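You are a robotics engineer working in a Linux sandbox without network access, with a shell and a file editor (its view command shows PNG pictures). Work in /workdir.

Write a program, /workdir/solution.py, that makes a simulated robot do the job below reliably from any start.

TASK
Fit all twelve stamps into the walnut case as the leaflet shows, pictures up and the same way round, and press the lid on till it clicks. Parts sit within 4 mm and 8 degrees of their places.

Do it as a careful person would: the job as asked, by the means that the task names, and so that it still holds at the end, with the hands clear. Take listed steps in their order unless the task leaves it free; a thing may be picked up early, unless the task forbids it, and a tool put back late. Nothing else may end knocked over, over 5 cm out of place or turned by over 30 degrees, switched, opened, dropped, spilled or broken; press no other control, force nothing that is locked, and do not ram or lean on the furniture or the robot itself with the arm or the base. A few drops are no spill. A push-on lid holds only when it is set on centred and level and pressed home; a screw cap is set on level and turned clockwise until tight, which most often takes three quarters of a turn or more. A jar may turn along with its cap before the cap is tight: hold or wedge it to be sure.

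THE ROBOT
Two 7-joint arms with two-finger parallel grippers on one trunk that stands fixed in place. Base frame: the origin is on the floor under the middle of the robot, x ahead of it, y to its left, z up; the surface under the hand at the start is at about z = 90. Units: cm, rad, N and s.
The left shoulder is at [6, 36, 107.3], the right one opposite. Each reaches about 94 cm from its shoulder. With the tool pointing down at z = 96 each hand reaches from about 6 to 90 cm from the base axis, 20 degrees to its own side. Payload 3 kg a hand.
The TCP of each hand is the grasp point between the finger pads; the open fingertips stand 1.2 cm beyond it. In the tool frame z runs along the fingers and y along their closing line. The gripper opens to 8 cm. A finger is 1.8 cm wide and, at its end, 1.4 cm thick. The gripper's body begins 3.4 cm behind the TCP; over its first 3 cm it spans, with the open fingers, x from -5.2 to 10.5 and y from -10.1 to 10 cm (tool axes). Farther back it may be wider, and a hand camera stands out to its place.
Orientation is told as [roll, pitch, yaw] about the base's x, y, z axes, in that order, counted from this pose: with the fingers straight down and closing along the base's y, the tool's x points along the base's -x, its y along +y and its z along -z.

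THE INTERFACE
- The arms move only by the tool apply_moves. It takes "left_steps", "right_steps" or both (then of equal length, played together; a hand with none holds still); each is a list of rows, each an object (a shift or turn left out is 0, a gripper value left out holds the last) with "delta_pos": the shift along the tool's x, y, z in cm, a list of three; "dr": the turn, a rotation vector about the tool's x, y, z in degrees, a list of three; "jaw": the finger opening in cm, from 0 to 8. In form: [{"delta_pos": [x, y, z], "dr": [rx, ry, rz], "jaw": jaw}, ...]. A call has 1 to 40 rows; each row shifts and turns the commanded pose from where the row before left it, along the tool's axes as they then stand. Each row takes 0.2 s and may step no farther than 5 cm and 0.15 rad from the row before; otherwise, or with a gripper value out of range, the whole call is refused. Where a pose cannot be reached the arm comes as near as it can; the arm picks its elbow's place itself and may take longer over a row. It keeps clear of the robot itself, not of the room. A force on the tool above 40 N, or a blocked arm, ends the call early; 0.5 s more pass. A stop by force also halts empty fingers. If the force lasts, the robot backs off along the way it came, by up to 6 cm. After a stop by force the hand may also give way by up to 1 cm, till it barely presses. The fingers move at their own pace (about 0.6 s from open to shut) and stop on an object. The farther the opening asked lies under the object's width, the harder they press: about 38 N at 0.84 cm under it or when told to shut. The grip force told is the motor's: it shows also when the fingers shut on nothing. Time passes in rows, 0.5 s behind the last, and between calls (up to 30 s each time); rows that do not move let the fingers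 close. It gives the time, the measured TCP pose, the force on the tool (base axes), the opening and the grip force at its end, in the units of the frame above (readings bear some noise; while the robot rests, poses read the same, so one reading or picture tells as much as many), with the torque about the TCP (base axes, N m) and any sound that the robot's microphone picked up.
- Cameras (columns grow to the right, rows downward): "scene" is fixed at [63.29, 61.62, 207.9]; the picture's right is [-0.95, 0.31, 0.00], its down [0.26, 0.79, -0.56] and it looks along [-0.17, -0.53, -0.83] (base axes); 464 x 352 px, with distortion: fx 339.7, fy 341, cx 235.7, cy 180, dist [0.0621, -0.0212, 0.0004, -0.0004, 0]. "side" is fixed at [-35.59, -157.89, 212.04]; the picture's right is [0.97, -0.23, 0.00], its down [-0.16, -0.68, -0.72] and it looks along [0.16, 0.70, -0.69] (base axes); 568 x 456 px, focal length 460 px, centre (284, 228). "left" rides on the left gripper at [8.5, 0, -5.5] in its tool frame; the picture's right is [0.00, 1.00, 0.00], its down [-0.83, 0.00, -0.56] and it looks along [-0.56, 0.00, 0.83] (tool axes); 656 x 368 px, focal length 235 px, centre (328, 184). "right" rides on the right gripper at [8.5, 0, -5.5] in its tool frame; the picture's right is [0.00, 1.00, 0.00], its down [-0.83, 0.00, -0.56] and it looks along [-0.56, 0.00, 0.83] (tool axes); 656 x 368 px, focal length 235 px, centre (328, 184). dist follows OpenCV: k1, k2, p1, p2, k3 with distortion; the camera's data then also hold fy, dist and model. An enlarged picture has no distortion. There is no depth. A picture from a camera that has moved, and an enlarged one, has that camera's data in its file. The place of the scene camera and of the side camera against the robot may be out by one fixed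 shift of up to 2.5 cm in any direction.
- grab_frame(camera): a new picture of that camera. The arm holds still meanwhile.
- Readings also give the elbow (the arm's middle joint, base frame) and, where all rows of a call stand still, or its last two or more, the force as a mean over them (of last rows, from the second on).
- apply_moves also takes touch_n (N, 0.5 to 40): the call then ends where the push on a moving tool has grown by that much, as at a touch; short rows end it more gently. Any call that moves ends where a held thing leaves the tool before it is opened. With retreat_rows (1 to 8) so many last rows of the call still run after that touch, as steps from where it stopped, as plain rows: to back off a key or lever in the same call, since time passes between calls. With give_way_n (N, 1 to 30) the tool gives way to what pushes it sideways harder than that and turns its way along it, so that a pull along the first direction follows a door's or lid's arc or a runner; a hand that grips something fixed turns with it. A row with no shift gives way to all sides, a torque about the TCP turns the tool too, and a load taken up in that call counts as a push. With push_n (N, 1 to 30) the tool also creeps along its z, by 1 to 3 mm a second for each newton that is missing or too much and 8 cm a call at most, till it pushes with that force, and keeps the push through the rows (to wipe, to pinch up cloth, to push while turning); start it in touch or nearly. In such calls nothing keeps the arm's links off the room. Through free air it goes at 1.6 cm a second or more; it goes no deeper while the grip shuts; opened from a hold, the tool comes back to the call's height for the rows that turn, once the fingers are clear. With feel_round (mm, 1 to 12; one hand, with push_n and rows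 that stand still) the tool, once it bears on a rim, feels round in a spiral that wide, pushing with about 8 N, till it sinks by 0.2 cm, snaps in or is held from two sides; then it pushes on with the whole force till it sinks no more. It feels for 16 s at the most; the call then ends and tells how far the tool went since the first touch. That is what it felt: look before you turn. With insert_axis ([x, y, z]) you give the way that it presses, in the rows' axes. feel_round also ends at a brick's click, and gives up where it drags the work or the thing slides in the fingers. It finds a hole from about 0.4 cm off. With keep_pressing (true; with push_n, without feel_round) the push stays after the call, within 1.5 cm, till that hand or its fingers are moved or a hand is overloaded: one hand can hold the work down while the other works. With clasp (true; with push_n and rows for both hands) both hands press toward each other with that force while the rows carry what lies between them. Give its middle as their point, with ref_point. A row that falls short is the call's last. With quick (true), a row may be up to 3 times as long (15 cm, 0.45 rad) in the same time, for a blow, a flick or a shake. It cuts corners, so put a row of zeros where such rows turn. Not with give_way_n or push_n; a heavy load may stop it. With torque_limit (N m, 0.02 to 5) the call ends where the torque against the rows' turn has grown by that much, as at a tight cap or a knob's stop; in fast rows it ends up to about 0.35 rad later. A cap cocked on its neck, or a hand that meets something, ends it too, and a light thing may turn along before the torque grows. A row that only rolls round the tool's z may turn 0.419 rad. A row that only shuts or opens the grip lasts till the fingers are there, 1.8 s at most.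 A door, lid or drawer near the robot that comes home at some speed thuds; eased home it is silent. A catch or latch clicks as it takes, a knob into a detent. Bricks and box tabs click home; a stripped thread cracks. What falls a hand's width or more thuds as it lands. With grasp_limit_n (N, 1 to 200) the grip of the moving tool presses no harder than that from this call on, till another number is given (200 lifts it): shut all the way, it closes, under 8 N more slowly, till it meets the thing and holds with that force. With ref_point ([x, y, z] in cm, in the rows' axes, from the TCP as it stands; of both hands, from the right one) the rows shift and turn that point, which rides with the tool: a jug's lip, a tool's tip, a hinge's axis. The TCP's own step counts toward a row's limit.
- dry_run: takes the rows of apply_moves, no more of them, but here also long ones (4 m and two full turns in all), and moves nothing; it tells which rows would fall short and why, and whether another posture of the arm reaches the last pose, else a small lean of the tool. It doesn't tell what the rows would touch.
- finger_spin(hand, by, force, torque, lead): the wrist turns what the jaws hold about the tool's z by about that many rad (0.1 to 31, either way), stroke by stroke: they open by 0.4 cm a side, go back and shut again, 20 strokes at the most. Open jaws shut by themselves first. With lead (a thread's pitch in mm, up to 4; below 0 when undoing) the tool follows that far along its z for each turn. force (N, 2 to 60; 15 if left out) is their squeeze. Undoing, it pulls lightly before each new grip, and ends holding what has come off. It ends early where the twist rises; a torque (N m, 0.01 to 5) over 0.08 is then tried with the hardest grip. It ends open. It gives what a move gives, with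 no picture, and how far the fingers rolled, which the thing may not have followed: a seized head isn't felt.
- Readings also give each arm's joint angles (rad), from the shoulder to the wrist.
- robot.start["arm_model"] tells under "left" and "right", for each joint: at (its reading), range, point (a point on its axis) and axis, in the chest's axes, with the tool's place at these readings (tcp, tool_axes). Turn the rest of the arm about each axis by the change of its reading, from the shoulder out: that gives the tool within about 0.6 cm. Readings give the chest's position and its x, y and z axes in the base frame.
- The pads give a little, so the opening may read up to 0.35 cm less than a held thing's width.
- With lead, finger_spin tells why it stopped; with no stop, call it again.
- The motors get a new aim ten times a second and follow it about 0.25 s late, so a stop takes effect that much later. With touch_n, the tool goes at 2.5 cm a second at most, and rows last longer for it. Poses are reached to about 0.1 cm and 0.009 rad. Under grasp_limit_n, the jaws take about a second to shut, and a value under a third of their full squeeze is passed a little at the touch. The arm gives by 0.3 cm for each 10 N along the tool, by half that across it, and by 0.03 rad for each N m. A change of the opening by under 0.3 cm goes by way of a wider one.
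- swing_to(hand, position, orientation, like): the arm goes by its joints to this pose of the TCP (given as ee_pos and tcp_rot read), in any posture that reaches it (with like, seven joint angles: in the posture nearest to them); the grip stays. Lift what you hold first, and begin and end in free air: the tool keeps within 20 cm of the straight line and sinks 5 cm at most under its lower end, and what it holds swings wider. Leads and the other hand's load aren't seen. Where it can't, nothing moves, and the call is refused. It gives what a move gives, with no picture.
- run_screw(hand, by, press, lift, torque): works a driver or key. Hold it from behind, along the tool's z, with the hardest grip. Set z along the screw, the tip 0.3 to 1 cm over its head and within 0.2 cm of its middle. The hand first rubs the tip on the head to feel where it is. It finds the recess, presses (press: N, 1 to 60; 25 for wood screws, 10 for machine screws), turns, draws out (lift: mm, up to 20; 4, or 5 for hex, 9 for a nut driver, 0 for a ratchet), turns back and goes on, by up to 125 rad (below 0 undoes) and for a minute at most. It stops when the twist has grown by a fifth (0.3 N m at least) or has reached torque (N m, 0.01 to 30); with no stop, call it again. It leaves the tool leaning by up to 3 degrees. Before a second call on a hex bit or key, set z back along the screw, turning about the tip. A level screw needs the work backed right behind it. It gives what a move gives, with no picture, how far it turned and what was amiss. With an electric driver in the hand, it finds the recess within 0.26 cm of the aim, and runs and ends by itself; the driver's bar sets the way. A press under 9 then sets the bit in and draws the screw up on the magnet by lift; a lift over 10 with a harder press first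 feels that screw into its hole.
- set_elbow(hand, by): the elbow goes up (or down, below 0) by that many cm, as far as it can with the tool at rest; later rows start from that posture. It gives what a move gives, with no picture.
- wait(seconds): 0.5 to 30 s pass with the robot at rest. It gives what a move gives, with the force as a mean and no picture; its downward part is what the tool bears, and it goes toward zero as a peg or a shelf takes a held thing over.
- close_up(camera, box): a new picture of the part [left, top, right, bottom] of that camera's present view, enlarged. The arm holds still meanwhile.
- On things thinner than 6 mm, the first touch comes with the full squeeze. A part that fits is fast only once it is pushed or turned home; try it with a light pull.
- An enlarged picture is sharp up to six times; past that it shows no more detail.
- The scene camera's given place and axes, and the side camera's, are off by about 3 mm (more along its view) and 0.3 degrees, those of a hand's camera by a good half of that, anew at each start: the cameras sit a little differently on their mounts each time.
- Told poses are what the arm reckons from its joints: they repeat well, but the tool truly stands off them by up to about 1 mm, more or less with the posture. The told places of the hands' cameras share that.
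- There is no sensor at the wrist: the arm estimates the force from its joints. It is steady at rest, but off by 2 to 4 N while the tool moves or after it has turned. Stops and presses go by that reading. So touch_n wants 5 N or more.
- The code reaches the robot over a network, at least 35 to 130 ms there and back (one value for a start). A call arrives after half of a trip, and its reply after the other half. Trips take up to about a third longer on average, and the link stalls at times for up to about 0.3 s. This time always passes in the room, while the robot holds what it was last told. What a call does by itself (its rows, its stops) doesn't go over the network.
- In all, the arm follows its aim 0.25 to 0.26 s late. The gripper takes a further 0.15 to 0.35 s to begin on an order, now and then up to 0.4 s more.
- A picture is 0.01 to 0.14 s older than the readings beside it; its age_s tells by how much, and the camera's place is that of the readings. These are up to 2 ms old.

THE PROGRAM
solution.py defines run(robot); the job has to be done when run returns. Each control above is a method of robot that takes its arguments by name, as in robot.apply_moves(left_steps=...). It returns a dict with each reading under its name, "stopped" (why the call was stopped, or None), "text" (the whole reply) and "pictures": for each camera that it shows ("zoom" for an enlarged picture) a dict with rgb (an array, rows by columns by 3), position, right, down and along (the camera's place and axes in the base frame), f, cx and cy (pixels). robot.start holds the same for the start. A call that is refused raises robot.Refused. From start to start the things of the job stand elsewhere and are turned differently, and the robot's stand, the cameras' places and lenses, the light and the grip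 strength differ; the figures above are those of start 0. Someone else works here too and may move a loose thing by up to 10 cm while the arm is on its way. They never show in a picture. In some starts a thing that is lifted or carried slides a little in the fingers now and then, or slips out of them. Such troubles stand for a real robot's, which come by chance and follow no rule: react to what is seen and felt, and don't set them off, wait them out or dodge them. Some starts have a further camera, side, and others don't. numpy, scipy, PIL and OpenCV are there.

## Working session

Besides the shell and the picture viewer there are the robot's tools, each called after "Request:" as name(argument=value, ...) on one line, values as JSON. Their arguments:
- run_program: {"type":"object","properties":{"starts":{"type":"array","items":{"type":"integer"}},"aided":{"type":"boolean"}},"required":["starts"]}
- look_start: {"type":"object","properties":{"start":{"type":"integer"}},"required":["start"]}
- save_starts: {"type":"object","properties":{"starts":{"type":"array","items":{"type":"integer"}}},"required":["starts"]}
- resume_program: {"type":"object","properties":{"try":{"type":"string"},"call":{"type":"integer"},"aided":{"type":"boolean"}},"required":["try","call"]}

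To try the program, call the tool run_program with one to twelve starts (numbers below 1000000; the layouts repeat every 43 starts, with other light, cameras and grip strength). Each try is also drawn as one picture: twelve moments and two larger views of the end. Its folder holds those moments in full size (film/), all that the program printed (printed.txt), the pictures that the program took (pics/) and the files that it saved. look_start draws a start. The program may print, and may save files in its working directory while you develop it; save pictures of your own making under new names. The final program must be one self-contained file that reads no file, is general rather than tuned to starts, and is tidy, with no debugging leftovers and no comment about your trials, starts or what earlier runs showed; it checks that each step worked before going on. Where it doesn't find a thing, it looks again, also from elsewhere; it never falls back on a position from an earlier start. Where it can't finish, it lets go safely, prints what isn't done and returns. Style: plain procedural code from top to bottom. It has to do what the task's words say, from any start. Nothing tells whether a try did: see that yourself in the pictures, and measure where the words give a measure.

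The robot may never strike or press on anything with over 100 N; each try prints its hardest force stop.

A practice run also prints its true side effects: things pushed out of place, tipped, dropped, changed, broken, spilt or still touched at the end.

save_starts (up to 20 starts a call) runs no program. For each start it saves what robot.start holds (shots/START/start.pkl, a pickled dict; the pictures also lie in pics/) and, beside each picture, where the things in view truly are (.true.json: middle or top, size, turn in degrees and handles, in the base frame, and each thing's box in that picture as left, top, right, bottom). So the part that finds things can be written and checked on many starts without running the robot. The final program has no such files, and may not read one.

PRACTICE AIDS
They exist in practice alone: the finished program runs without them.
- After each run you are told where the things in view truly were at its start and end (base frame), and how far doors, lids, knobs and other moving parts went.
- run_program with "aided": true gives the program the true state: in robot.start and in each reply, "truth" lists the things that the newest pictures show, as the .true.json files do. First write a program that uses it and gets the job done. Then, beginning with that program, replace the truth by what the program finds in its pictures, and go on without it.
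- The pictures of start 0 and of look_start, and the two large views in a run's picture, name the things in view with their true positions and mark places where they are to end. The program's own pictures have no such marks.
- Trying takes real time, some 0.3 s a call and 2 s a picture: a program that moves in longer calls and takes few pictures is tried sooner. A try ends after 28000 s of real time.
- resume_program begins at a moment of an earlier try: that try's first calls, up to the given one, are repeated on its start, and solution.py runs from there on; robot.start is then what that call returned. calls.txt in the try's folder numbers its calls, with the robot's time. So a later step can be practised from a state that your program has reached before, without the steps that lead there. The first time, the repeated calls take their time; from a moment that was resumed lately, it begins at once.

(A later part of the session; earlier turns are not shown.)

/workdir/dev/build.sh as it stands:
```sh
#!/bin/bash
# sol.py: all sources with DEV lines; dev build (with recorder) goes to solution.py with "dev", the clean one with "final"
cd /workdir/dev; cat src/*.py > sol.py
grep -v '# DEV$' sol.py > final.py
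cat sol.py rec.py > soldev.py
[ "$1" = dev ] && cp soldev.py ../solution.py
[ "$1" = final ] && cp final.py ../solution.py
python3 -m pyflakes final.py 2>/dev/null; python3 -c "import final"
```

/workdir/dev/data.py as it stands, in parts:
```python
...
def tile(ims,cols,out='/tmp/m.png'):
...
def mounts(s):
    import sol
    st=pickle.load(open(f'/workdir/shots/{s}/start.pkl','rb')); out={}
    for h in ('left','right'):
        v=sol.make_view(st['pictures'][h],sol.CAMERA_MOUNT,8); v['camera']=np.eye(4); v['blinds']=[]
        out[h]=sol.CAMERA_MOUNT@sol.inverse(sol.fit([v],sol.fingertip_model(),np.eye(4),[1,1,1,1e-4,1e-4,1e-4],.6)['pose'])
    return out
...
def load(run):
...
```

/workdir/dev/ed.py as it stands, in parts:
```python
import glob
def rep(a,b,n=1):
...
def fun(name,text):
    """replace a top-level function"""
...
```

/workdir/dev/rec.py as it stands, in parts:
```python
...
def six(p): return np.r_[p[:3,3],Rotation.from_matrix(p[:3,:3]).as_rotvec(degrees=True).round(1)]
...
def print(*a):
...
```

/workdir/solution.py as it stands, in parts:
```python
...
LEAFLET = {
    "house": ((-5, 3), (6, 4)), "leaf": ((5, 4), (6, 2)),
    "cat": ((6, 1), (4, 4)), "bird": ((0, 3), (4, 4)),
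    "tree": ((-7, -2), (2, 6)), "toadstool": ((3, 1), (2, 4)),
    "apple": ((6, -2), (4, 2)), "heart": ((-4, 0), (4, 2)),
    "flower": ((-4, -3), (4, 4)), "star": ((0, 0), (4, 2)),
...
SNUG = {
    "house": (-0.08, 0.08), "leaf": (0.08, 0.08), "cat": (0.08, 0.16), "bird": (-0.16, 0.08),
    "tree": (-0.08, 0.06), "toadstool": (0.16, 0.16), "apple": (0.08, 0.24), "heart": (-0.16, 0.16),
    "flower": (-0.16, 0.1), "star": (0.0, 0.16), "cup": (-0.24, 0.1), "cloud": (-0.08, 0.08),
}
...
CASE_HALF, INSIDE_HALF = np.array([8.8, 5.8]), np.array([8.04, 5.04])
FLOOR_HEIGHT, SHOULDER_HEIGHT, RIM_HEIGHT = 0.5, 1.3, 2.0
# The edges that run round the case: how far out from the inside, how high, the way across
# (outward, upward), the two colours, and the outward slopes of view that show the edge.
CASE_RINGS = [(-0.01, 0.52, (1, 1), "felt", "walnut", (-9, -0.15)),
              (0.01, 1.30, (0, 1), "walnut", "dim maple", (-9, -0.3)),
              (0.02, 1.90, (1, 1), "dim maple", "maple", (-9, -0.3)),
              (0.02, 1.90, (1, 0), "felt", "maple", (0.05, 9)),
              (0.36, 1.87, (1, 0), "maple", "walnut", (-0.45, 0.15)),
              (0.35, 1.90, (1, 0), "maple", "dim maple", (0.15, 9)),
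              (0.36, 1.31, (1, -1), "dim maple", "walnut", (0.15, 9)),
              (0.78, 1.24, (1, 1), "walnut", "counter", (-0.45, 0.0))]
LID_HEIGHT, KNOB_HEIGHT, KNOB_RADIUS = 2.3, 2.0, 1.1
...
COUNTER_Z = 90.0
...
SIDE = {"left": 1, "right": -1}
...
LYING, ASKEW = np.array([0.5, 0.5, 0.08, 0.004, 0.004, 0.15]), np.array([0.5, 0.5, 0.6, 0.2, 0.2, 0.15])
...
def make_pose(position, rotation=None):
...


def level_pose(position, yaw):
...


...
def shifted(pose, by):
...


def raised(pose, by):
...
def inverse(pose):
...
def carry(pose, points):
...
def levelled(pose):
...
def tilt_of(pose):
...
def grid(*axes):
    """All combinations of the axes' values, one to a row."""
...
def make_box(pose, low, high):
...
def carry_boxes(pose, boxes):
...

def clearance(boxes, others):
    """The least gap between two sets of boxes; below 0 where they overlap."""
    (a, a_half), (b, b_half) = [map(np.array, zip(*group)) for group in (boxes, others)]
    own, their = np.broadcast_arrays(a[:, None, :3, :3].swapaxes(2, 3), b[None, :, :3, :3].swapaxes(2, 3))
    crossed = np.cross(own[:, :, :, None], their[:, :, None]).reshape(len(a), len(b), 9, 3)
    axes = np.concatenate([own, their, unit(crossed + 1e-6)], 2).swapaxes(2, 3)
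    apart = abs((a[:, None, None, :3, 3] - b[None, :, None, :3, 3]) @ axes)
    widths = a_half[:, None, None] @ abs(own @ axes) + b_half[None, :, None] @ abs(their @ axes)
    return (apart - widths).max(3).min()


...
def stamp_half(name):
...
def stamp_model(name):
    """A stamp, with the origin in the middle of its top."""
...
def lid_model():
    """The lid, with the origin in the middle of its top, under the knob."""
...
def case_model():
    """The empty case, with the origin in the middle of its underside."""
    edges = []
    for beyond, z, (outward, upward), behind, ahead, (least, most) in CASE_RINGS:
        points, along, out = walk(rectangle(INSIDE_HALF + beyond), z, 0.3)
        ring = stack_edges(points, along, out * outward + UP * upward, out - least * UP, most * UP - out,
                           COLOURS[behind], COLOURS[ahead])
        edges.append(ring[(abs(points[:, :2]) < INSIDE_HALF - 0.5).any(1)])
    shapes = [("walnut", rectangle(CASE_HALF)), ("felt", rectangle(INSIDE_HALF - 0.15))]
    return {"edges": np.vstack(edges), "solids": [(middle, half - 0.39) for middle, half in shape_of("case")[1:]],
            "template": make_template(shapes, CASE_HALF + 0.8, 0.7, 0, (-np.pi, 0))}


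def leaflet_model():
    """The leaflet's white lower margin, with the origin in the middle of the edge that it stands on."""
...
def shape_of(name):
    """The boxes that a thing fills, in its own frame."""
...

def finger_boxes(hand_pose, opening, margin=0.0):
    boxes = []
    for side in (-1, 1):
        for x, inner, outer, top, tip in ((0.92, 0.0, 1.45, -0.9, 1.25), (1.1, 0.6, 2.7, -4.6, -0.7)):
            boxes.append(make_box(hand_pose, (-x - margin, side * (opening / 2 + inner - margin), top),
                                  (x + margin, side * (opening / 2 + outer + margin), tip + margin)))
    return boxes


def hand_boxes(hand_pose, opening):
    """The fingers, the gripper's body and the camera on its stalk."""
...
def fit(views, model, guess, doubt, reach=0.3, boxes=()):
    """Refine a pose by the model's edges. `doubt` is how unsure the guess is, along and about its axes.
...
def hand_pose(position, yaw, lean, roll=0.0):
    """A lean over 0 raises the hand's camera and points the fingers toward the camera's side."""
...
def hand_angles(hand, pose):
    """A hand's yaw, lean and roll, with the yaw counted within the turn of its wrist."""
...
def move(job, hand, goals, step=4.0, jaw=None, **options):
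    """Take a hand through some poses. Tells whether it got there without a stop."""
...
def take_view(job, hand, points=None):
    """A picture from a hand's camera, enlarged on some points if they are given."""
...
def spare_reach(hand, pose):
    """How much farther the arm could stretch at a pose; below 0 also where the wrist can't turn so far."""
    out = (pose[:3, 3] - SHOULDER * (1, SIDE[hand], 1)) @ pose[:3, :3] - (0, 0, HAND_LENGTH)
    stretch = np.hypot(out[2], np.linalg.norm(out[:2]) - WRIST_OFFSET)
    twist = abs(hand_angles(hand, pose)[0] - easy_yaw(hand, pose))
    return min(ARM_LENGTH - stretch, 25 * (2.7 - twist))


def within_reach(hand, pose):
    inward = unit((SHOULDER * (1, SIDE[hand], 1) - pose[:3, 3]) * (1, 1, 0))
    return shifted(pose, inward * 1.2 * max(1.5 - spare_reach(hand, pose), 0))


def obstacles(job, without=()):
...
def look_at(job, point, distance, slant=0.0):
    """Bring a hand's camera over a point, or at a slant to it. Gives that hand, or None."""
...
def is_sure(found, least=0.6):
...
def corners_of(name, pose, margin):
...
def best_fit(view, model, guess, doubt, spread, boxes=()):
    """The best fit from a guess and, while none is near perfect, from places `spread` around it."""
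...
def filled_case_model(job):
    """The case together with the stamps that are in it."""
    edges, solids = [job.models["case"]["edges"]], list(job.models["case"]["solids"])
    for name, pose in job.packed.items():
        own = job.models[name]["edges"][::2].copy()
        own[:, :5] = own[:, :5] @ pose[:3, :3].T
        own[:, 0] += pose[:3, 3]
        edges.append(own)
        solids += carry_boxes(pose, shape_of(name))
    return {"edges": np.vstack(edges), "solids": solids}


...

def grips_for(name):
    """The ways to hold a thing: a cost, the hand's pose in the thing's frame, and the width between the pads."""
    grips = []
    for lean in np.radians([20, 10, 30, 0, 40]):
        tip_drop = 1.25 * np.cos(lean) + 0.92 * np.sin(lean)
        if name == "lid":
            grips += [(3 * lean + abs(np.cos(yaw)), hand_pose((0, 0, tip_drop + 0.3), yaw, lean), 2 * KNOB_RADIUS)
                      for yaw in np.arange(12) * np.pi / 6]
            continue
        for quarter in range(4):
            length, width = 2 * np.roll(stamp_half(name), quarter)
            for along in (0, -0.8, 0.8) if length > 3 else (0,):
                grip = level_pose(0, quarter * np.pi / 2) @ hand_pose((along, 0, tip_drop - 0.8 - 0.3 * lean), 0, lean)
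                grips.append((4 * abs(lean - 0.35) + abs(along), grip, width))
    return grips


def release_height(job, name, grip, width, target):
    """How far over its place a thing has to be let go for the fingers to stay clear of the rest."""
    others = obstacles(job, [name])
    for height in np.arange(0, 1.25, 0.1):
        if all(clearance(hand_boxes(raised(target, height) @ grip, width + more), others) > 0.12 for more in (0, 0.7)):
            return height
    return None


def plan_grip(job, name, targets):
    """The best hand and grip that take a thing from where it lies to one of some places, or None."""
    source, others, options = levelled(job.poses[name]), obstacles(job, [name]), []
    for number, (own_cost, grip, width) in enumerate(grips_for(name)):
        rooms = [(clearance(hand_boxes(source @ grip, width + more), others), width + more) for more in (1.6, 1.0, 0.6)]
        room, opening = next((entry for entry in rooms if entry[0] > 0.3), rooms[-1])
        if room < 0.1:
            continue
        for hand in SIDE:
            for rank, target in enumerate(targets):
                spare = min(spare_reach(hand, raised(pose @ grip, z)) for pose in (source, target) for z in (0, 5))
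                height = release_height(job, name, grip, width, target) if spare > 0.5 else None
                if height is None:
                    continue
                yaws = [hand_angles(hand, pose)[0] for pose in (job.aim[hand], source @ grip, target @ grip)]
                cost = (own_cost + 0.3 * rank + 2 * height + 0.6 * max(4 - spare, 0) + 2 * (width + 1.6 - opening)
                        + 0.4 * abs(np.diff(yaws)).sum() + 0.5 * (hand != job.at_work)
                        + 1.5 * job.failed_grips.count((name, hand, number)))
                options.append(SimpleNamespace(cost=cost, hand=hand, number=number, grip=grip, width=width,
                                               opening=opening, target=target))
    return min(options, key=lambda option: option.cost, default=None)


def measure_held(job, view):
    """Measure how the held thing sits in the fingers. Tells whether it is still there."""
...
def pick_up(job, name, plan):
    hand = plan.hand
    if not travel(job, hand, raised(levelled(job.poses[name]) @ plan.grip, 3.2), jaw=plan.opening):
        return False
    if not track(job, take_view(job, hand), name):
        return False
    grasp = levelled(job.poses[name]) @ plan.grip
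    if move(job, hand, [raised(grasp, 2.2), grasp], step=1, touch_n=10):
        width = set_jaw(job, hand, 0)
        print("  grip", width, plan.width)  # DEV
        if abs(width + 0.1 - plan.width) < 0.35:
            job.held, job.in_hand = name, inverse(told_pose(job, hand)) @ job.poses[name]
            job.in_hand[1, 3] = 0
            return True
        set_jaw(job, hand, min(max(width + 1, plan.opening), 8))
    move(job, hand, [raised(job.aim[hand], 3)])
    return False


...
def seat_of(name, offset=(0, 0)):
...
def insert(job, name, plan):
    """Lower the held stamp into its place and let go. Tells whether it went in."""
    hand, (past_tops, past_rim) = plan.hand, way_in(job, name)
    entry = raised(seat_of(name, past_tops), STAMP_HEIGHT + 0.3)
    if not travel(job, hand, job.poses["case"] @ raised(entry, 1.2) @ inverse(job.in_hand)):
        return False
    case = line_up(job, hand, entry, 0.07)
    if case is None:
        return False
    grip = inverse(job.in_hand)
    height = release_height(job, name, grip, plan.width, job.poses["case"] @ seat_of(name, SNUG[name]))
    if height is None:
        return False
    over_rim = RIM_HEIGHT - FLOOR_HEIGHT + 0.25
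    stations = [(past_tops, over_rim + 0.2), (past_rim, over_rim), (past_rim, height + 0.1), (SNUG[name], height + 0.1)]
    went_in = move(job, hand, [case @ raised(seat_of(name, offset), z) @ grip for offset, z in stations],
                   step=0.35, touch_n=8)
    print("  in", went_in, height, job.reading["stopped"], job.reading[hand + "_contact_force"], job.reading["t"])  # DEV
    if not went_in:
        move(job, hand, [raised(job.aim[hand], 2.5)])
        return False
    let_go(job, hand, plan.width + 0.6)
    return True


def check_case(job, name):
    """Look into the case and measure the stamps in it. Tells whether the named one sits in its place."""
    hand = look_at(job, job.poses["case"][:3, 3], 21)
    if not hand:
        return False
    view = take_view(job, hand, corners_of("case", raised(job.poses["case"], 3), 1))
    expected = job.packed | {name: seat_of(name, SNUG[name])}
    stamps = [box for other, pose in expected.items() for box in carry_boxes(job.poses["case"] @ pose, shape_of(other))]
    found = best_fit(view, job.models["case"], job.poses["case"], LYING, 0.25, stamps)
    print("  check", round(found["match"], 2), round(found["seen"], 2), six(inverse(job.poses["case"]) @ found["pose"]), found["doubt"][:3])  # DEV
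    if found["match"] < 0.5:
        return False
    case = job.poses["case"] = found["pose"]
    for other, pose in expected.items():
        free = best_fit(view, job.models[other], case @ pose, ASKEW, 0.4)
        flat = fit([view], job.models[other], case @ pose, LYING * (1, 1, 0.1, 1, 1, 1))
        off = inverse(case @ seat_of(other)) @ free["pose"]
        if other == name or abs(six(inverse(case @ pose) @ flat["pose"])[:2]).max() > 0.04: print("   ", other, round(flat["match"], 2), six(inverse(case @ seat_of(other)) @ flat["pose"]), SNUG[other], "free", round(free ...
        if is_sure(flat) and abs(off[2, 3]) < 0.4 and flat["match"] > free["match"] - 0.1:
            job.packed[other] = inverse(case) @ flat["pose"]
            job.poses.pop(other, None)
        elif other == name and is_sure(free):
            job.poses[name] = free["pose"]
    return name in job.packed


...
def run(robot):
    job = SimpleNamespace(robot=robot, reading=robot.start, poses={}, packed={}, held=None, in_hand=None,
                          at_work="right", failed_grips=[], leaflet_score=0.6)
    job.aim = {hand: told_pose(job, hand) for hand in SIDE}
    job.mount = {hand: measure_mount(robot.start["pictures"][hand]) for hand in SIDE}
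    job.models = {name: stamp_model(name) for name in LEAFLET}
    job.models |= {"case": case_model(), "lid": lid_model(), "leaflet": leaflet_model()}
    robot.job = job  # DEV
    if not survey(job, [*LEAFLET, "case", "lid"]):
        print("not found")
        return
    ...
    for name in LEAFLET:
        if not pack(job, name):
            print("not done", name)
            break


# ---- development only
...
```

```bash
cd /workdir; cat > dev/d <<'E'
#!/bin/bash
sed -E 's/([0-9]\.[0-9]{2})[0-9]+/\1/g; s/  +/ /g; s/-?0\. /0 /g; s/([ [(-])0\./\1./g; s/ \]/]/g; s/\[ /[/g' /workdir/runs/$1/dev.txt
E
chmod +x dev/d; dev/d 010_start2 | grep -v "spot\|leaflet\|track\|grip \|held\| case " | cut -c1-140 | head -90; dev/d 010_start0 | tail -12
```

```text
 26 house right cost 3.6 w 5.9 open 6.9 yaw/lean [177. 20.] at [77.54 2.26]
 30 way [-9. -9.] [9. 9.] [.12 -.12] [.12 -.12]
 35 in True .0 None [.6, .0, .0] 49.8
 39 check .88 .4 [-.02 .06 -.02 -.2 .1 -.5] [0 0 .01]
 39 house 1.0 [-.06 -.06 0 .1 0 .6] (-.08, .08) free 1.0 [-.01 -.1 .16 -.3 -.8 .5]
 39 aside leaf left cost 4.8 w 5.9 open 7.5 yaw/lean [-182. 30.] at [61.14 -12.17]
 49 leaf right cost 2.7 w 5.9 open 7.5 yaw/lean [178. 20.] at [78.04 -8.1]
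 54 way [-9. -9.] [9. 9.] [-.12 -.12] [-.12 -.12]
 59 in True .0 None [-1.7, .5, -1.3] 101.6
 63 check .85 .39 [.01 .04 .02 0 -.1 -.1] [0 0 .01]
 63 leaf .92 [.05 .02 0 0 0 .3] (.08, .08) free .92 [.04 .01 .05 .6 .5 .5]
 63 cat right cost 2.2 w 3.9 open 5.5 yaw/lean [178. 20.] at [75.1 -8.99]
 67 way [-9. -9.] [9. .1] [-.12 -.2] [-.12 .16]
 72 in True .0 None [.1, 1.4, -1.4] 122.5
 76 check .92 .28 [-.03 .02 0 0 -.1 .1] [.01 0 .01]
 76 leaf .92 [.06 .08 0 .1 0 0] (.08, .08) free .93 [.04 .05 .1 1.5 1.1 .3]
 76 cat .97 [.02 .15 0 0 0 0] (.08, .16) free .97 [.01 .14 .05 -.2 .8 0]
 76 bird right cost 4.0 w 3.9 open 5.5 yaw/lean [178. 10.] at [77.27 -2.82]
 80 way [-.11 -9.] [.14 9.] [.02 -.12] [-.16 -.12]
 87 in True 1.0 None [.3, .7, -.5] 145.0
 91 check .84 .29 [-.04 .01 -.03 0 -.1 -.1] [.01 0 .01]
 91 bird 1.0 [-.12 -.08 0 .1 0 .6] (-.16, .08) free 1.0 [-.12 -.09 .05 .7 .2 .6]
 91 tree right cost 3.8 w 1.9 open 3.5 yaw/lean [178. 20.] at [72.53 4.31]
 95 way [-9. -9.] [9. .01] [.12 -.29] [.12 .12]
100 in True .1 None [.9, .7, .8] 175.1
104 check .93 .18 [-.01 .01 0 0 .1 -.1] [.01 0 .01]
104 house 1.0 [-.07 .02 .02 .4 .2 -.1] (-.08, .08) free 1.0 [-.04 0 .11 -.2 -.5 -.1]
104 tree .9 [-.02 0 0 0 0 .1] (-.08, .06) free .9 [-.01 0 .01 .1 -.6 .1]
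104 toadstool left cost 3.2 w 1.9 open 3.5 yaw/lean [-182. 20.] at [75.25 -6.06]
109 way [-.2 -9.] [.1 .16] [-.05 -.14] [.16 .16]
114 in True 1.1 None [-.4, .3, -2.4] 199.6
118 check .94 .16 [.09 -.02 -.01 .1 0 0] [.01 0 .01]
118 cat .99 [.08 .17 0 .1 .1 0] (.08, .16) free .99 [.07 .16 .03 .4 .5 .1]
118 toadstool .98 [.11 .09 0 0 0 -.5] (.16, .16) free .99 [.11 .09 0 .3 -1.2 -.5]
118 apple left cost 6.0 w 3.9 open 5.5 yaw/lean [-182. 10.] at [72.21 -8.67]
122 way [-9. -9.] [9. .25] [-.12 -.05] [-.12 .24]
127 in True .8 None [.5, -1.5, 1.0] 227.9
131 check .94 .15 [.02 .01 -.01 .1 0 0] [.01 0 .01]
131 toadstool .89 [.13 .15 0 0 0 .6] (.16, .16) free .94 [.11 .13 .08 -.3 .4 .5]
131 apple .85 [.07 .23 0 0 0 .1] (.08, .24) free .93 [-.05 .22 .37 -.9 3.1 .1]
131 heart left cost 2.8 w 3.9 open 5.5 yaw/lean [-182. 20.] at [74.55 1.51]
135 way [-.12 -9.] [9. .11] [.18 -.19] [-.16 .16]
140 in True 1.20 None [-.8, -2.2, .1] 245.8
144 check .78 .18 [.25 .02 0 0 0 -.1] [.02 0 .01]
144 house 1.0 [-.35 .07 .02 .5 .2 -.1] (-.08, .08) free 1.0 [-.31 .04 .14 -.1 -.5 -.2]
144 leaf .36 [.02 .03 .01 .4 0 .6] (.08, .08) free .9 [-.25 .04 .11 1.4 1.1 .3]
144 cat 1.0 [-.2 .15 .01 .1 .1 -.1] (.08, .16) free .99 [-.22 .15 .06 0 .8 0]
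144 bird .96 [-.41 -.02 .01 .3 0 -.7] (-.16, .08) free .96 [-.41 -.02 0 .8 0 -.7]
144 tree .89 [-.36 .01 .01 -.1 0 0] (-.08, .06) free .89 [-.34 .01 .05 -.5 -2.6 .2]
144 toadstool .94 [-.15 .14 0 0 0 .6] (.16, .16) free .94 [-.15 .14 -.01 .2 -1.5 .6]
144 apple .92 [-.2 .22 0 0 0 0] (.08, .24) free .92 [-.27 .22 .21 -1.1 1.9 -.1]
144 heart .97 [-.4 .13 0 0 0 .1] (-.16, .16) free .97 [-.38 .12 .09 -.4 -1.5 0]
144 flower right cost 4.9 w 3.9 open 5.5 yaw/lean [-2. -.] at [71.52 1.38]
150 flower right cost 5.4 w 3.9 open 5.5 yaw/lean [-2. -.] at [71.52 1.38]
154 way [-.43 -9.] [9. .21] [-.13 -.09] [-.16 .12]
159 in True 1.0 None [1.8, 2.0, 1.1] 279.1
163 check .88 .13 [.01 -.01 0 .1 -.1 -.1] [.02 0 .01]
163 leaf .94 [-.2 .09 .01 .5 0 .1] (.08, .08) free .94 [-.23 .05 .14 1.9 1.2 .4]
163 flower .99 [-.12 .04 0 -.1 0 .2] (-.16, .1) free .99 [-.12 .05 0 -1.9 -1.1 .4]
163 star right cost 4.1 w 3.9 open 5.5 yaw/lean [178. 20.] at [74.39 -3.1]
167 way [-.45 -9.] [-.04 .05] [-.25 -.25] [0 .16]
172 in True 1.1 None [-1.7, -.7, .1] 305.9
176 check .91 .13 [.23 0 0 0 0 .1] [.02 0 .01]
176 house 1.0 [-.54 .08 .02 .5 .3 -.2] (-.08, .08) free 1.0 [-.53 .06 .08 -.1 0 -.2]
176 leaf 1.0 [-.42 .08 .01 .6 0 0] (.08, .08) free 1.0 [-.45 .05 .14 1.8 1.3 .4]
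176 cat .97 [-.39 .17 .01 .1 .1 -.2] (.08, .16) free .97 [-.41 .16 .06 -.4 1.2 -.2]
176 bird .99 [-.61 .02 .01 .3 0 .1] (-.16, .08) free .99 [-.6 .01 .06 .7 .5 .1]
176 tree .9 [-.55 .01 .01 -.1 0 0] (-.08, .06) free .91 [-.54 .02 .04 -.3 -1.1 .1]
176 toadstool .99 [-.31 .16 0 .1 0 .1] (.16, .16) free .99 [-.32 .15 .05 -.6 -1.8 0]
176 apple .92 [-.39 .23 0 0 0 .2] (.08, .24) free .99 [-.51 .23 .37 -.7 3.2 .3]
176 heart .84 [-.6 .14 0 0 0 .2] (-.16, .16) free .83 [-.56 .12 .15 -.3 -1.8 0]
176 flower .99 [-.38 .04 0 -.1 -.1 .6] (-.16, .1) free .99 [-.38 .04 .01 -1.3 -1.2 .7]
176 star .98 [-.34 .05 0 0 0 1.5] (.0, .16) free .98 [-.34 .04 .07 2.5 -2.7 1.3]
176 cup right cost 3.8 w 3.9 open 5.5 yaw/lean [88. 20.] at [71.27 -3.98]
180 way [-.44 -9.] [-.32 .09] [-.38 -.21] [-.24 .12]
185 MISS [-.23 .04 0 0 -.1 0] []
185 in True 1.20 None [-.7, -.6, -1.9] 327.0
189 check .96 .16 [-.43 .02 0 .3 0 0] [.01 0 .01]
189 house .53 [-.73 .07 .03 .5 .2 .1] (-.08, .08) free 1.0 [-.04 .05 .14 -.3 -.9 -.1]
189 leaf .56 [-.4 -.02 .01 .4 -.1 -.3] (.08, .08) free .9 [.03 .07 .06 1. .5 .1]
189 cat .97 [.07 .17 .01 .2 .2 .1] (.08, .16) free .97 [.06 .16 .05 .1 1.1 .1]
189 bird .94 [-.15 .03 .01 .3 0 -.2] (-.16, .08) free .94 [-.14 .02 .05 -.8 -.1 -.2]
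189 toadstool .37 [-.37 .14 0 .1 0 4.3] (.16, .16) free 1.0 [.14 .15 .05 -.6 -.5 -.1]
189 apple .47 [-.26 .24 0 0 0 -.1] (.08, .24) free 1.0 [.04 .24 .11 -.3 1. -.1]
189 heart .31 [-.56 .09 0 0 0 2.8] (-.16, .16) free .77 [-.12 .13 .09 -.6 -1.2 .2]
189 flower .99 [.06 .04 0 -.2 -.1 .3] (-.16, .1) free 1.0 [.07 .04 .03 -1.6 -1.5 .5]
189 star .39 [-.38 .08 0 0 0 .1] (.0, .16) free 1.0 [.11 .07 .15 2.6 -5.5 -.1]
189 cup .99 [.04 .04 0 -.1 0 .1] (-.24, .1) free .99 [.04 .05 -.01 -3.4 -.1 .1]
189 cloud left cost 5.9 w 3.9 open 5.5 yaw/lean [-182. 20.] at [70.09 -8.65]
194 way [-.03 -9.] [9. .3] [.27 0] [-.12 .12]
143 track cup .99 1.0 [-.02 0 -.03]
145 grip 3.82 3.92
147 held .97 .89 [0 .01 -.06 0 -.1 -.1] loose .97 [0 .01 -.06 -.1 -.6 0]
150 aside cup left cost .3 w 3.9 open 5.5 yaw/lean [-211. 20.] at [62.73 8.67]
152 track cup .98 1.0 [.01 0 0]
154 grip 3.82 3.92
156 held .98 .89 [.02 .01 -.01 0 -.1 .2] loose .98 [.03 .01 0 .1 -.5 .3]
159 aside cup left cost .3 w 3.9 open 5.5 yaw/lean [-211. 20.] at [62.73 8.67]
161 track cup .97 1.0 [-.01 .06 0]
163 grip 3.83 3.92
165 held .97 .89 [.03 .01 -.03 0 -.1 -.1] loose .97 [.04 .01 -.02 -.1 -.8 0]
168 not done apple
```

```bash
cd /workdir; dev/d 010_start2 | awk '$1>=145 && $1<=150 || $1>=194 && $1<=210' | cut -c1-150 | grep -v "free" ; dev/d 010_start2 | grep "cloud.*free"; dev/d 010_start2 | grep " case " | cut -c1-130 | head -16; cat > dev/v.py <<'E'
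import sys
from data import *
log=load(sys.argv[1]); ims=[]; sc=float(sys.argv[2])
for a in sys.argv[3:]:
    lo,hi=(a.split('-')*2)[:2]
    for i in range(int(lo),min(int(hi)+1,len(log))):
        for p in log[i][2]['pictures'].values():
            im=cv2.resize(p['rgb'],None,fx=sc,fy=sc,interpolation=cv2.INTER_AREA); cv2.putText(im,str(i),(3,18),0,.6,(255,255,0),2); ims.append(im)
tile(ims,min(len(ims),max(1,int(1800/ims[0].shape[1]))))
E
cd dev; python3 v.py 010_start2 .68 144-149 189 196-204
```

```text
147 track flower .0 1.0 [0 0 .]
150 spot flower .92 [77.32 -32.13] .99 1.0
150 flower right cost 5.4 w 3.9 open 5.5 yaw/lean [-2. -.] at [71.52 1.38]
194 grip 3.83 3.92
194 way [-.03 -9.] [9. .3] [.27 0] [-.12 .12]
196 held .98 1.0 [0 .08 -.06 0 0 .7] loose .98 [0 .08 -.05 .5 .4 .4]
196 case .72 .52 [.2 .01 .06 0 0 -.1] [0 0 .01] miss [-.22 .13 .93 .1 -.3 1.4]
198 held .99 1.0 [0 -.01 -.01 0 0 0] loose .98 [0 0 0 .5 .1 0]
198 case .72 .52 [.01 -.01 -.06 0 0 0] [0 0 .01] miss [.03 .05 .04 0 .3 -.1]
199 in True 1.20 None [.1, -1.9, 3.9] 362.1
203 check .93 .13 [0 .03 .04 .1 0 0] [.02 0 .01]
203 aside lid right cost 3.4 w 2.2 open 3.8 yaw/lean [208. 30.] at [68.64 20.83]
204 MISS [-.23 .03 .16 -.1 -.1 -.1] []
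206 track lid .98 .68 [0 .03 -.08]
208 grip 2.07 2.2
210 held .99 .69 [0 -.01 .08 .1 -.1 0] loose .99 [0 -.01 .08 .1 -.2 0]
203 cloud .68 [-.39 -.01 0 0 0 -3.5] (-.08, .08) free 1.0 [-.71 .07 .44 -3.8 -22.9 -1.1]
 13 spot case .67 [74.02 -2.38] .75 .39
 32 case .71 .18 [.21 -.14 -.04 .1 -.2 .6] [.03 .02 .02] miss [-.05 .35 1.2 0 .2 -.6]
 34 case .77 .22 [0 0 .02 0 -.1 .1] [.02 .01 .01] miss [.02 .04 .07 -.4 .3 -.1]
 56 case .82 .26 [0 -.03 0 -.2 .1 .2] [.01 .01 .01] miss [.07 .1 1.2 .5 0 -.3]
 58 case .8 .26 [0 -.01 -.01 .1 0 0] [.01 .01 .01] miss [.04 .04 .07 -.3 .3 .2]
 69 case .84 .31 [.01 -.02 0 0 0 .1] [.01 .01 .01] miss [.06 -.04 1.21 -.1 .1 -.4]
 71 case .86 .31 [.02 .01 -.01 .1 .1 0] [.01 .01 .01] miss [.05 .03 -.08 -.3 .1 .2]
 82 case .79 .29 [.01 0 0 0 .2 0] [0 .01 .01] miss [0 .03 1.12 -.1 -.1 -.4]
 84 case .82 .27 [-.01 .01 .01 0 0 0] [0 .01 .01] miss [.12 -.05 .03 -.2 .3 .3]
 86 case .83 .27 [.01 -.01 -.02 0 0 0] [0 .01 .01] miss [-.02 .01 -.08 -.1 -.1 .3]
 97 case .94 .43 [-.01 0 .05 0 .1 0] [.01 0 .01] miss [-.04 .23 1.07 .1 0 -.3]
 99 case .97 .44 [.02 .01 -.01 0 0 0] [0 0 .01] miss [.04 .01 -.03 .1 0 .2]
111 case .85 .37 [-.26 0 .02 .1 0 -.1] [0 .01 .01] miss [.26 -.03 1.14 0 0 .1]
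113 case .9 .36 [-.02 .03 .02 .1 0 0] [0 .01 .01] miss [-.02 -.02 -.02 -.1 0 .1]
124 case .93 .45 [-.05 .04 0 0 0 .1] [0 0 .01] miss [.04 0 1.16 .2 .1 .1]
126 case .92 .45 [-.01 -.03 0 0 0 0] [0 0 .] miss [.02 .02 -.06 -.2 0 -.4]
```

View /tmp/m.png

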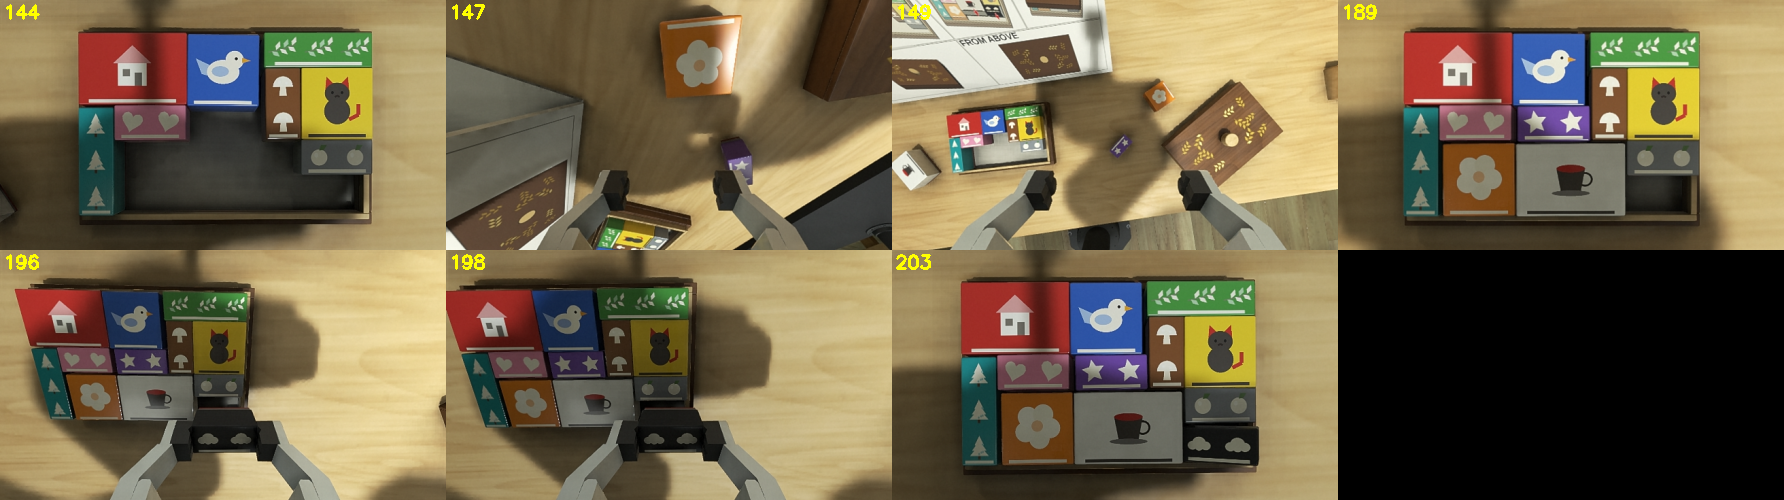

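```bash
cd /workdir/dev; python3 - <<'E'
from ed import *
rep('= 0.5, 1.3, 2.0','= 0.58, 1.36, 2.0')
rep('(-0.01, 0.52,','(-0.01, 0.58,'); rep('(0.01, 1.30,','(0.01, 1.36,'); rep(', 1.90, (1',', 1.96, (1',3); rep('(0.36, 1.87,','(0.36, 1.93,'); rep('(0.36, 1.31,','(0.36, 1.37,'); rep('(0.78, 1.24,','(0.78, 1.30,')
rep('25 * (2.7 - twist)','12 * (3.0 - twist)')
rep('''    return shifted(pose, inward * 1.2 * max(1.5 - spare_reach(hand, pose), 0))''','''    return shifted(pose, inward * 1.2 * max(1 - spare_reach(hand, pose), 0))''')
fun('grips_for','''
def grips_for(name):
    """The ways to hold a thing: a cost, the hand's pose in the thing's frame, and the width between the pads."""
    grips = []
    for lean in np.radians([20, 10, 30, 0, 40]):
        tip_drop = 1.25 * np.cos(lean) + 0.92 * np.sin(lean)
        if name == "lid":
            grips += [(3 * lean + abs(np.cos(yaw)), hand_pose((0, 0, tip_drop + 0.3), yaw, lean), 2 * KNOB_RADIUS)
                      for yaw in np.arange(12) * np.pi / 6]
            continue
        for quarter in range(4):
            length, width = 2 * np.roll(stamp_half(name), quarter)
            for along, depth in grid(np.unique([0, 0.25, -0.25]) * length if length > 3 else [0], [0.8, 0.5]):
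                grip = level_pose(0, quarter * np.pi / 2) @ hand_pose((along, 0, tip_drop - depth), 0, lean)
                grips.append((4 * abs(lean - 0.35) + abs(along) + 20 * (0.8 - depth), grip, width))
    return grips
''')
fun('release_height','''
def release_height(job, name, grip, width, target):
    """How far over its place a thing has to be let go for the fingers to stay clear of the rest."""
    others = obstacles(job, [name])
    for height in (0.05, 0.15, 0.3, 0.45, 0.6, 0.75, 0.9, 1.0, 1.1):
        hand = raised(target, height) @ grip
        if clearance(hand_boxes(hand, width) + finger_boxes(hand, width + 0.7), others) > 0.08:
            return height
    return None
''')
fun('plan_grip','''
def resting_pose(job, name):
    pose = job.poses[name]
    return pose if tilt_of(pose) > 0.08 else levelled(pose)


def plan_grip(job, name, targets):
    """The best hand and grip that take a thing from where it lies to one of some places, or None."""
    source, others, best = resting_pose(job, name), [COUNTER, *obstacles(job, [name])], None
    for number, (own_cost, grip, width) in enumerate(sorted(grips_for(name), key=lambda entry: entry[0])):
        if best and own_cost > best.cost:
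            break
        rooms = [(clearance(hand_boxes(source @ grip, width + more), others), width + more) for more in (1.6, 1.0, 0.6)]
        room, opening = next((entry for entry in rooms if entry[0] > 0.3), rooms[-1])
        for hand in SIDE if room > 0.08 else ():
            for rank, target in enumerate(targets):
                spare = min(spare_reach(hand, raised(pose @ grip, z)) for pose in (source, target) for z in (0, 5))
                yaws = [hand_angles(hand, pose)[0] for pose in (job.aim[hand], source @ grip, target @ grip)]
                cost = (own_cost + 0.3 * rank + 0.6 * max(4 - spare, 0) + 2 * (width + 1.6 - opening)
                        + 0.4 * abs(np.diff(yaws)).sum() + 0.5 * (hand != job.at_work)
                        + 1.5 * job.failed_grips.count((name, hand, number)))
                if spare < 0.3 or best and cost > best.cost:
                    continue
                height = release_height(job, name, grip, width, target)
                if height is not None and not (best and cost + height > best.cost):
                    best = SimpleNamespace(cost=cost + height, hand=hand, number=number, grip=grip, width=width,
                                           opening=opening, target=target)
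    return best
''')
rep('levelled(job.poses[name]) @ plan.grip','resting_pose(job, name) @ plan.grip',2)
rep('def finger_boxes(','COUNTER = make_box(np.eye(4), (40, -120, 80), (120, 80, COUNTER_Z))\n\n\ndef finger_boxes(')
rep('def clearance(','def swollen(boxes, margin):\n    return [(pose, half + margin) for pose, half in boxes]\n\n\ndef clearance(')
rep('[(middle, half - 0.39) for middle, half in shape_of("case")[1:]]','swollen(shape_of("case")[1:], -0.37)')
rep('solids += carry_boxes(pose, shape_of(name))','solids += swollen(carry_boxes(raised(pose, -0.15), shape_of(name)), (0.2, 0.2, 0))')
fun('line_up','''
def measure_case(job, view, blinds):
    """Measure the case with what is in it. Tells whether it is still where it was."""
    blinds = swollen(blinds + obstacles(job, ["case", job.held, *job.packed]), 0.12)
    found = best_fit(view, filled_case_model(job), job.poses["case"], LYING * (0.3, 0.3, 1, 1, 1, 0.1),
                     0.35 if len(job.packed) > 2 else 0.17, blinds)
    print("  case", round(found["match"], 2), round(found["seen"], 2), six(inverse(job.poses["case"]) @ found["pose"]), found["doubt"][:2])  # DEV
    if found["match"] > 0.5:
        job.poses["case"] = levelled(found["pose"])
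    return found["match"] > 0.5


def line_up(job, hand, wanted, case_in_view):
    """Bring the held thing to a pose in the case's frame, by pictures.

    Gives the case's pose as the hand's aims have to take it, or None if something isn't where it should be.
    """
    for tolerance in (0, 0.06, 0.08, 0.1, 0.12, 0.16):
        view = take_view(job, hand)
        if not measure_held(job, view):
            return None
        held = view["hand"] @ job.in_hand
        if case_in_view and not measure_case(job, view, carry_boxes(held, shape_of(job.held))):
            return None
        miss = inverse(job.poses["case"] @ wanted) @ held
        print("  miss", six(miss))  # DEV
        case = levelled(job.aim[hand] @ job.in_hand) @ inverse(levelled(held)) @ job.poses["case"]
        if abs(corners_of(job.held, miss, 0) - corners_of(job.held, np.eye(4), 0))[:, :2].max() < tolerance:
            return case
        if not move(job, hand, [case @ wanted @ inverse(job.in_hand)], step=0.6):
            return None
    return None
''')
rep('line_up(job, hand, entry, 0.07)','line_up(job, hand, entry, True)')
rep('(past_rim, height + 0.1), (SNUG[name], height + 0.1)]','(past_rim, height), (SNUG[name], height)]')
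fun('check_case','''
def check_case(job, names):
    """Look into the case and measure all stamps in it. Tells whether the named ones sit in their places."""
    hand = look_at(job, carry(job.poses["case"], (4, -2.5, 0)), 22)
    if not hand:
        return False
    view = take_view(job, hand, corners_of("case", raised(job.poses["case"], 3), 1))
    expected = {name: seat_of(name, SNUG[name]) for name in names} | job.packed
    if not measure_case(job, view, []):
        return False
    case = fit([view], job.models["case"], job.poses["case"], LYING * (0.04, 0.04, 0.2, 0.1, 0.1, 0.02), 0.1,
               swollen(obstacles(job, ["case"]), 0.12))["pose"]
    print("  rim", six(inverse(job.poses["case"]) @ case))  # DEV
    for name, pose in expected.items():
        free = best_fit(view, job.models[name], case @ pose, ASKEW, 0.4)
        flat = fit([view], job.models[name], case @ pose, LYING * (1, 1, 0.01, 0.01, 0.01, 1))
        off = inverse(case @ seat_of(name)) @ flat["pose"]
        if name in names or abs(six(inverse(case @ pose) @ flat["pose"])[:2]).max() > 0.04: print("   ", name, round(flat["match"], 2), six(off)[[0, 1, 5]], SNUG[name], "free", round(free["match"], 2), six(inverse(case @ seat_of(name)) @ free["pose"])[2:5])  # DEV
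        if (is_sure(flat, max(0.6, free["match"] - 0.15)) and abs(off[:2, 3]).max() < 0.42
                and abs(free["pose"][2, 3] - flat["pose"][2, 3]) < 0.55):
            job.packed[name] = inverse(case) @ flat["pose"]
            job.poses.pop(name, None)
        elif is_sure(free) and free["seen"] > 0.8:
            job.poses[name] = free["pose"]
            job.packed.pop(name, None)

    # No stamp can stand in a wall: that settles where the case is, even when the stamps hide its rim.
    if job.packed:
        lows, highs = zip(*[(pose[:2, 3] - stamp_half(name), pose[:2, 3] + stamp_half(name))
                            for name, pose in job.packed.items()])
        shift = np.maximum(np.max(highs, 0) - INSIDE_HALF, 0) + np.minimum(np.min(lows, 0) + INSIDE_HALF, 0)
        print("  walls", shift)  # DEV
        case = case @ make_pose((*shift, 0))
        job.packed = {name: shifted(pose, (*-shift, 0)) for name, pose in job.packed.items()}
    job.poses["case"] = case
    return all(name in job.packed for name in names)
''')
rep('check_case(job, name):','check_case(job, [name]):')
rep('''            print("not done", name)
            break
''','''            print("not done", name)
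            return
    close_lid(job)
''')
open('src/80_lid.py','w').write('''

# ---------------------------------------------------------------- the lid

def close_lid(job):
    print("LID")
''')
E
cat >> rec.py <<'E'
def resume(robot,run_name,call):
    job=SimpleNamespace(**_pickle.load(open('/workdir/runs/%s/states.pkl'%run_name,'rb'))[call]); job.robot=robot; job.reading=robot.start; robot.job=job
    robot.start=dict(robot.start,pictures=_pickle.load(open('/workdir/runs/%s/log.pkl'%run_name,'rb'))[0][2]['pictures'])
    job.models={name: stamp_model(name) for name in LEAFLET}|{"case": case_model(), "lid": lid_model(), "leaflet": leaflet_model()}
    return job
E
./build.sh dev
```

```text
(no output)
```

Request:
run_program(starts=[0,2,11], aided=true)

```text
start 0: the program ran to its end; ended at 266 s after 159 calls; force stops 0; side effects: none; picture: runs/011_start0/film.png
truly, at the start (base frame, cm): walnut stamp case middle [76.0, 2.2, 91.0], turned -91.0 degrees; house stamp middle [61.2, 1.8, 91.3], turned -136.0 degrees; bird stamp middle [64.4, -18.9, 91.3], turned -135.0 degrees; leaf stamp middle [78.4, 18.0, 91.3], turned 146.0 degrees; toadstool stamp middle [69.0, 23.5, 91.3], turned 155.0 degrees; cat stamp middle [62.4, 23.6, 91.3], turned 15.0 degrees; tree stamp middle [81.1, -22.3, 91.3], turned 168.0 degrees; heart stamp middle [84.8, -12.1, 91.3], turned -55.0 degrees; star stamp middle [70.2, -15.0, 91.3], turned -91.0 degrees; flower stamp middle [76.2, -14.3, 91.3], turned -170.0 degrees; cup stamp middle [68.8, 16.0, 91.3], turned -1.0 degrees; apple stamp middle [88.8, 22.9, 91.3], turned 148.0 degrees; cloud stamp middle [74.1, 31.7, 91.3], turned -5.0 degrees; stamp case lid middle [78.0, -45.2, 92.2], turned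 176.0 degrees
truly, at the end (base frame, cm): walnut stamp case middle [76.2, 2.2, 91.0], turned -91.0 degrees; house stamp middle [79.4, 7.2, 91.9], turned -91.0 degrees; bird stamp middle [79.3, 2.2, 91.9], turned -92.0 degrees; leaf stamp middle [80.2, -2.9, 91.9], turned -91.0 degrees; toadstool stamp middle [77.3, -0.9, 91.9], turned -91.0 degrees; cat stamp middle [77.3, -3.9, 91.9], turned -91.0 degrees; tree stamp middle [74.4, 9.3, 91.9], turned -91.0 degrees; heart stamp middle [76.4, 6.3, 91.9], turned -90.0 degrees; star stamp middle [70.2, -15.0, 91.3], turned -91.0 degrees; flower stamp middle [75.6, -11.5, 91.3], turned -160.0 degrees; cup stamp middle [68.8, 16.0, 91.3], turned -1.0 degrees; apple stamp middle [74.3, -3.8, 91.9], turned -92.0 degrees; cloud stamp middle [74.1, 31.7, 91.3], turned -5.0 degrees; stamp case lid middle [78.0, -45.2, 92.2], turned 176.0 degrees; leaflet middle [99.0, -6.6, 103.3], turned -88.0 degrees
real 205 cpu 22 packed 8 159 not done flower

start 2: the program ran to its end; ended at 131 s after 75 calls; force stops 0; side effects: stamp cat is still touched; picture: runs/011_start2/film.png
truly, at the start (base frame, cm): walnut stamp case middle [74.1, -2.7, 91.0], turned -92.0 degrees; house stamp middle [59.6, -12.1, 91.3], turned 91.0 degrees; bird stamp middle [63.8, 7.9, 91.3], turned 175.0 degrees; leaf stamp middle [83.5, 23.3, 91.3], turned 67.0 degrees; toadstool stamp middle [64.1, -3.9, 91.3], turned -31.0 degrees; cat stamp middle [63.1, 19.8, 91.3], turned -124.0 degrees; tree stamp middle [60.1, -20.5, 91.3], turned -2.0 degrees; heart stamp middle [69.7, -15.4, 91.3], turned -136.0 degrees; star stamp middle [69.6, -23.9, 91.3], turned 129.0 degrees; flower stamp middle [76.1, -24.3, 91.3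], turned 21.0 degrees; cup stamp middle [71.1, 13.9, 91.3], turned 32.0 degrees; apple stamp middle [76.7, 20.7, 91.3], turned 149.0 degrees; cloud stamp middle [70.1, 24.1, 91.3], turned 157.0 degrees; stamp case lid middle [68.2, -42.0, 92.2], turned -58.0 degrees
truly, at the end (base frame, cm): walnut stamp case middle [74.1, -2.8, 91.0], turned -92.0 degrees; house stamp middle [77.3, 2.2, 91.9], turned -92.0 degrees; bird stamp middle [63.8, 7.9, 91.3], turned 175.0 degrees; leaf stamp middle [77.9, -8.0, 91.9], turned -93.0 degrees; toadstool stamp middle [64.1, -3.9, 91.3], turned -31.0 degrees; cat stamp middle [72.4, -3.3, 96.3], turned -98.0 degrees; tree stamp middle [60.1, -20.5, 91.3], turned -2.0 degrees; heart stamp middle [69.7, -15.4, 91.3], turned -136.0 degrees; star stamp middle [69.6, -23.9, 91.3], turned 129.0 degrees; flower stamp middle [76.1, -24.3, 91.3], turned 21.0 degrees; cup stamp middle [71.1, 13.9, 91.3], turned 32.0 degrees; apple stamp middle [76.7, 20.7, 91.3], turned 149.0 degrees; cloud stamp middle [70.1, 24.1, 91.3], turned 157.0 degrees; stamp case lid middle [68.2, -42.0, 92.2], turned -58.0 degrees; leaflet middle [93.3, -3.5, 103.3], turned -90.0 degrees; pen barrel middle [75.0, -67.0, 95.5], turned -90.0 degrees
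real 99 cpu 14 packed 2  75 not done cat

start 11: the program ran to its end; ended at 47 s after 31 calls; force stops 0; side effects: stamp house is still touched; picture: runs/011_start11/film.png
truly, at the start (base frame, cm): walnut stamp case middle [75.7, 5.6, 91.0], turned -176.0 degrees; house stamp middle [77.0, -18.0, 91.3], turned 10.0 degrees; bird stamp middle [79.3, -34.2, 91.3], turned -39.0 degrees; leaf stamp middle [73.7, 16.1, 91.3], turned -30.0 degrees; toadstool stamp middle [62.2, 18.0, 91.3], turned -53.0 degrees; cat stamp middle [60.7, 4.4, 91.3], turned 54.0 degrees; tree stamp middle [64.8, -24.0, 91.3], turned 139.0 degrees; heart stamp middle [74.3, -7.0, 91.3], turned 21.0 degrees; star stamp middle [84.8, -8.8, 91.3], turned 179.0 degrees; flower stamp middle [59.6, -4.3, 91.3], turned -24.0 degrees; cup stamp middle [85.0, 17.2, 91.3], turned 150.0 degrees; apple stamp middle [74.7, 29.5, 91.3], turned 44.0 degrees; cloud stamp middle [66.8, -15.0, 91.3], turned 169.0 degrees; stamp case lid middle [64.7, -40.8, 92.2], turned 85.0 degrees
truly, at the end (base frame, cm): walnut stamp case middle [75.7, 5.6, 91.0], turned -176.0 degrees; house stamp middle [80.8, 3.5, 95.6], turned -176.0 degrees; bird stamp middle [79.3, -34.2, 91.3], turned -39.0 degrees; leaf stamp middle [73.7, 16.1, 91.3], turned -30.0 degrees; toadstool stamp middle [62.2, 18.0, 91.3], turned -53.0 degrees; cat stamp middle [60.7, 4.4, 91.3], turned 54.0 degrees; tree stamp middle [64.8, -24.0, 91.3], turned 139.0 degrees; heart stamp middle [74.3, -7.0, 91.3], turned 21.0 degrees; star stamp middle [84.8, -8.8, 91.3], turned 179.0 degrees; flower stamp middle [59.6, -4.3, 91.3], turned -24.0 degrees; cup stamp middle [85.0, 17.2, 91.3], turned 150.0 degrees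; apple stamp middle [74.7, 29.5, 91.3], turned 44.0 degrees; cloud stamp middle [66.8, -15.0, 91.3], turned 169.0 degrees; stamp case lid middle [64.7, -40.8, 92.2], turned 85.0 degrees; leaflet middle [101.1, -3.0, 103.3], turned -89.0 degrees
real 42 cpu 11 packed 0  31 not done house
```

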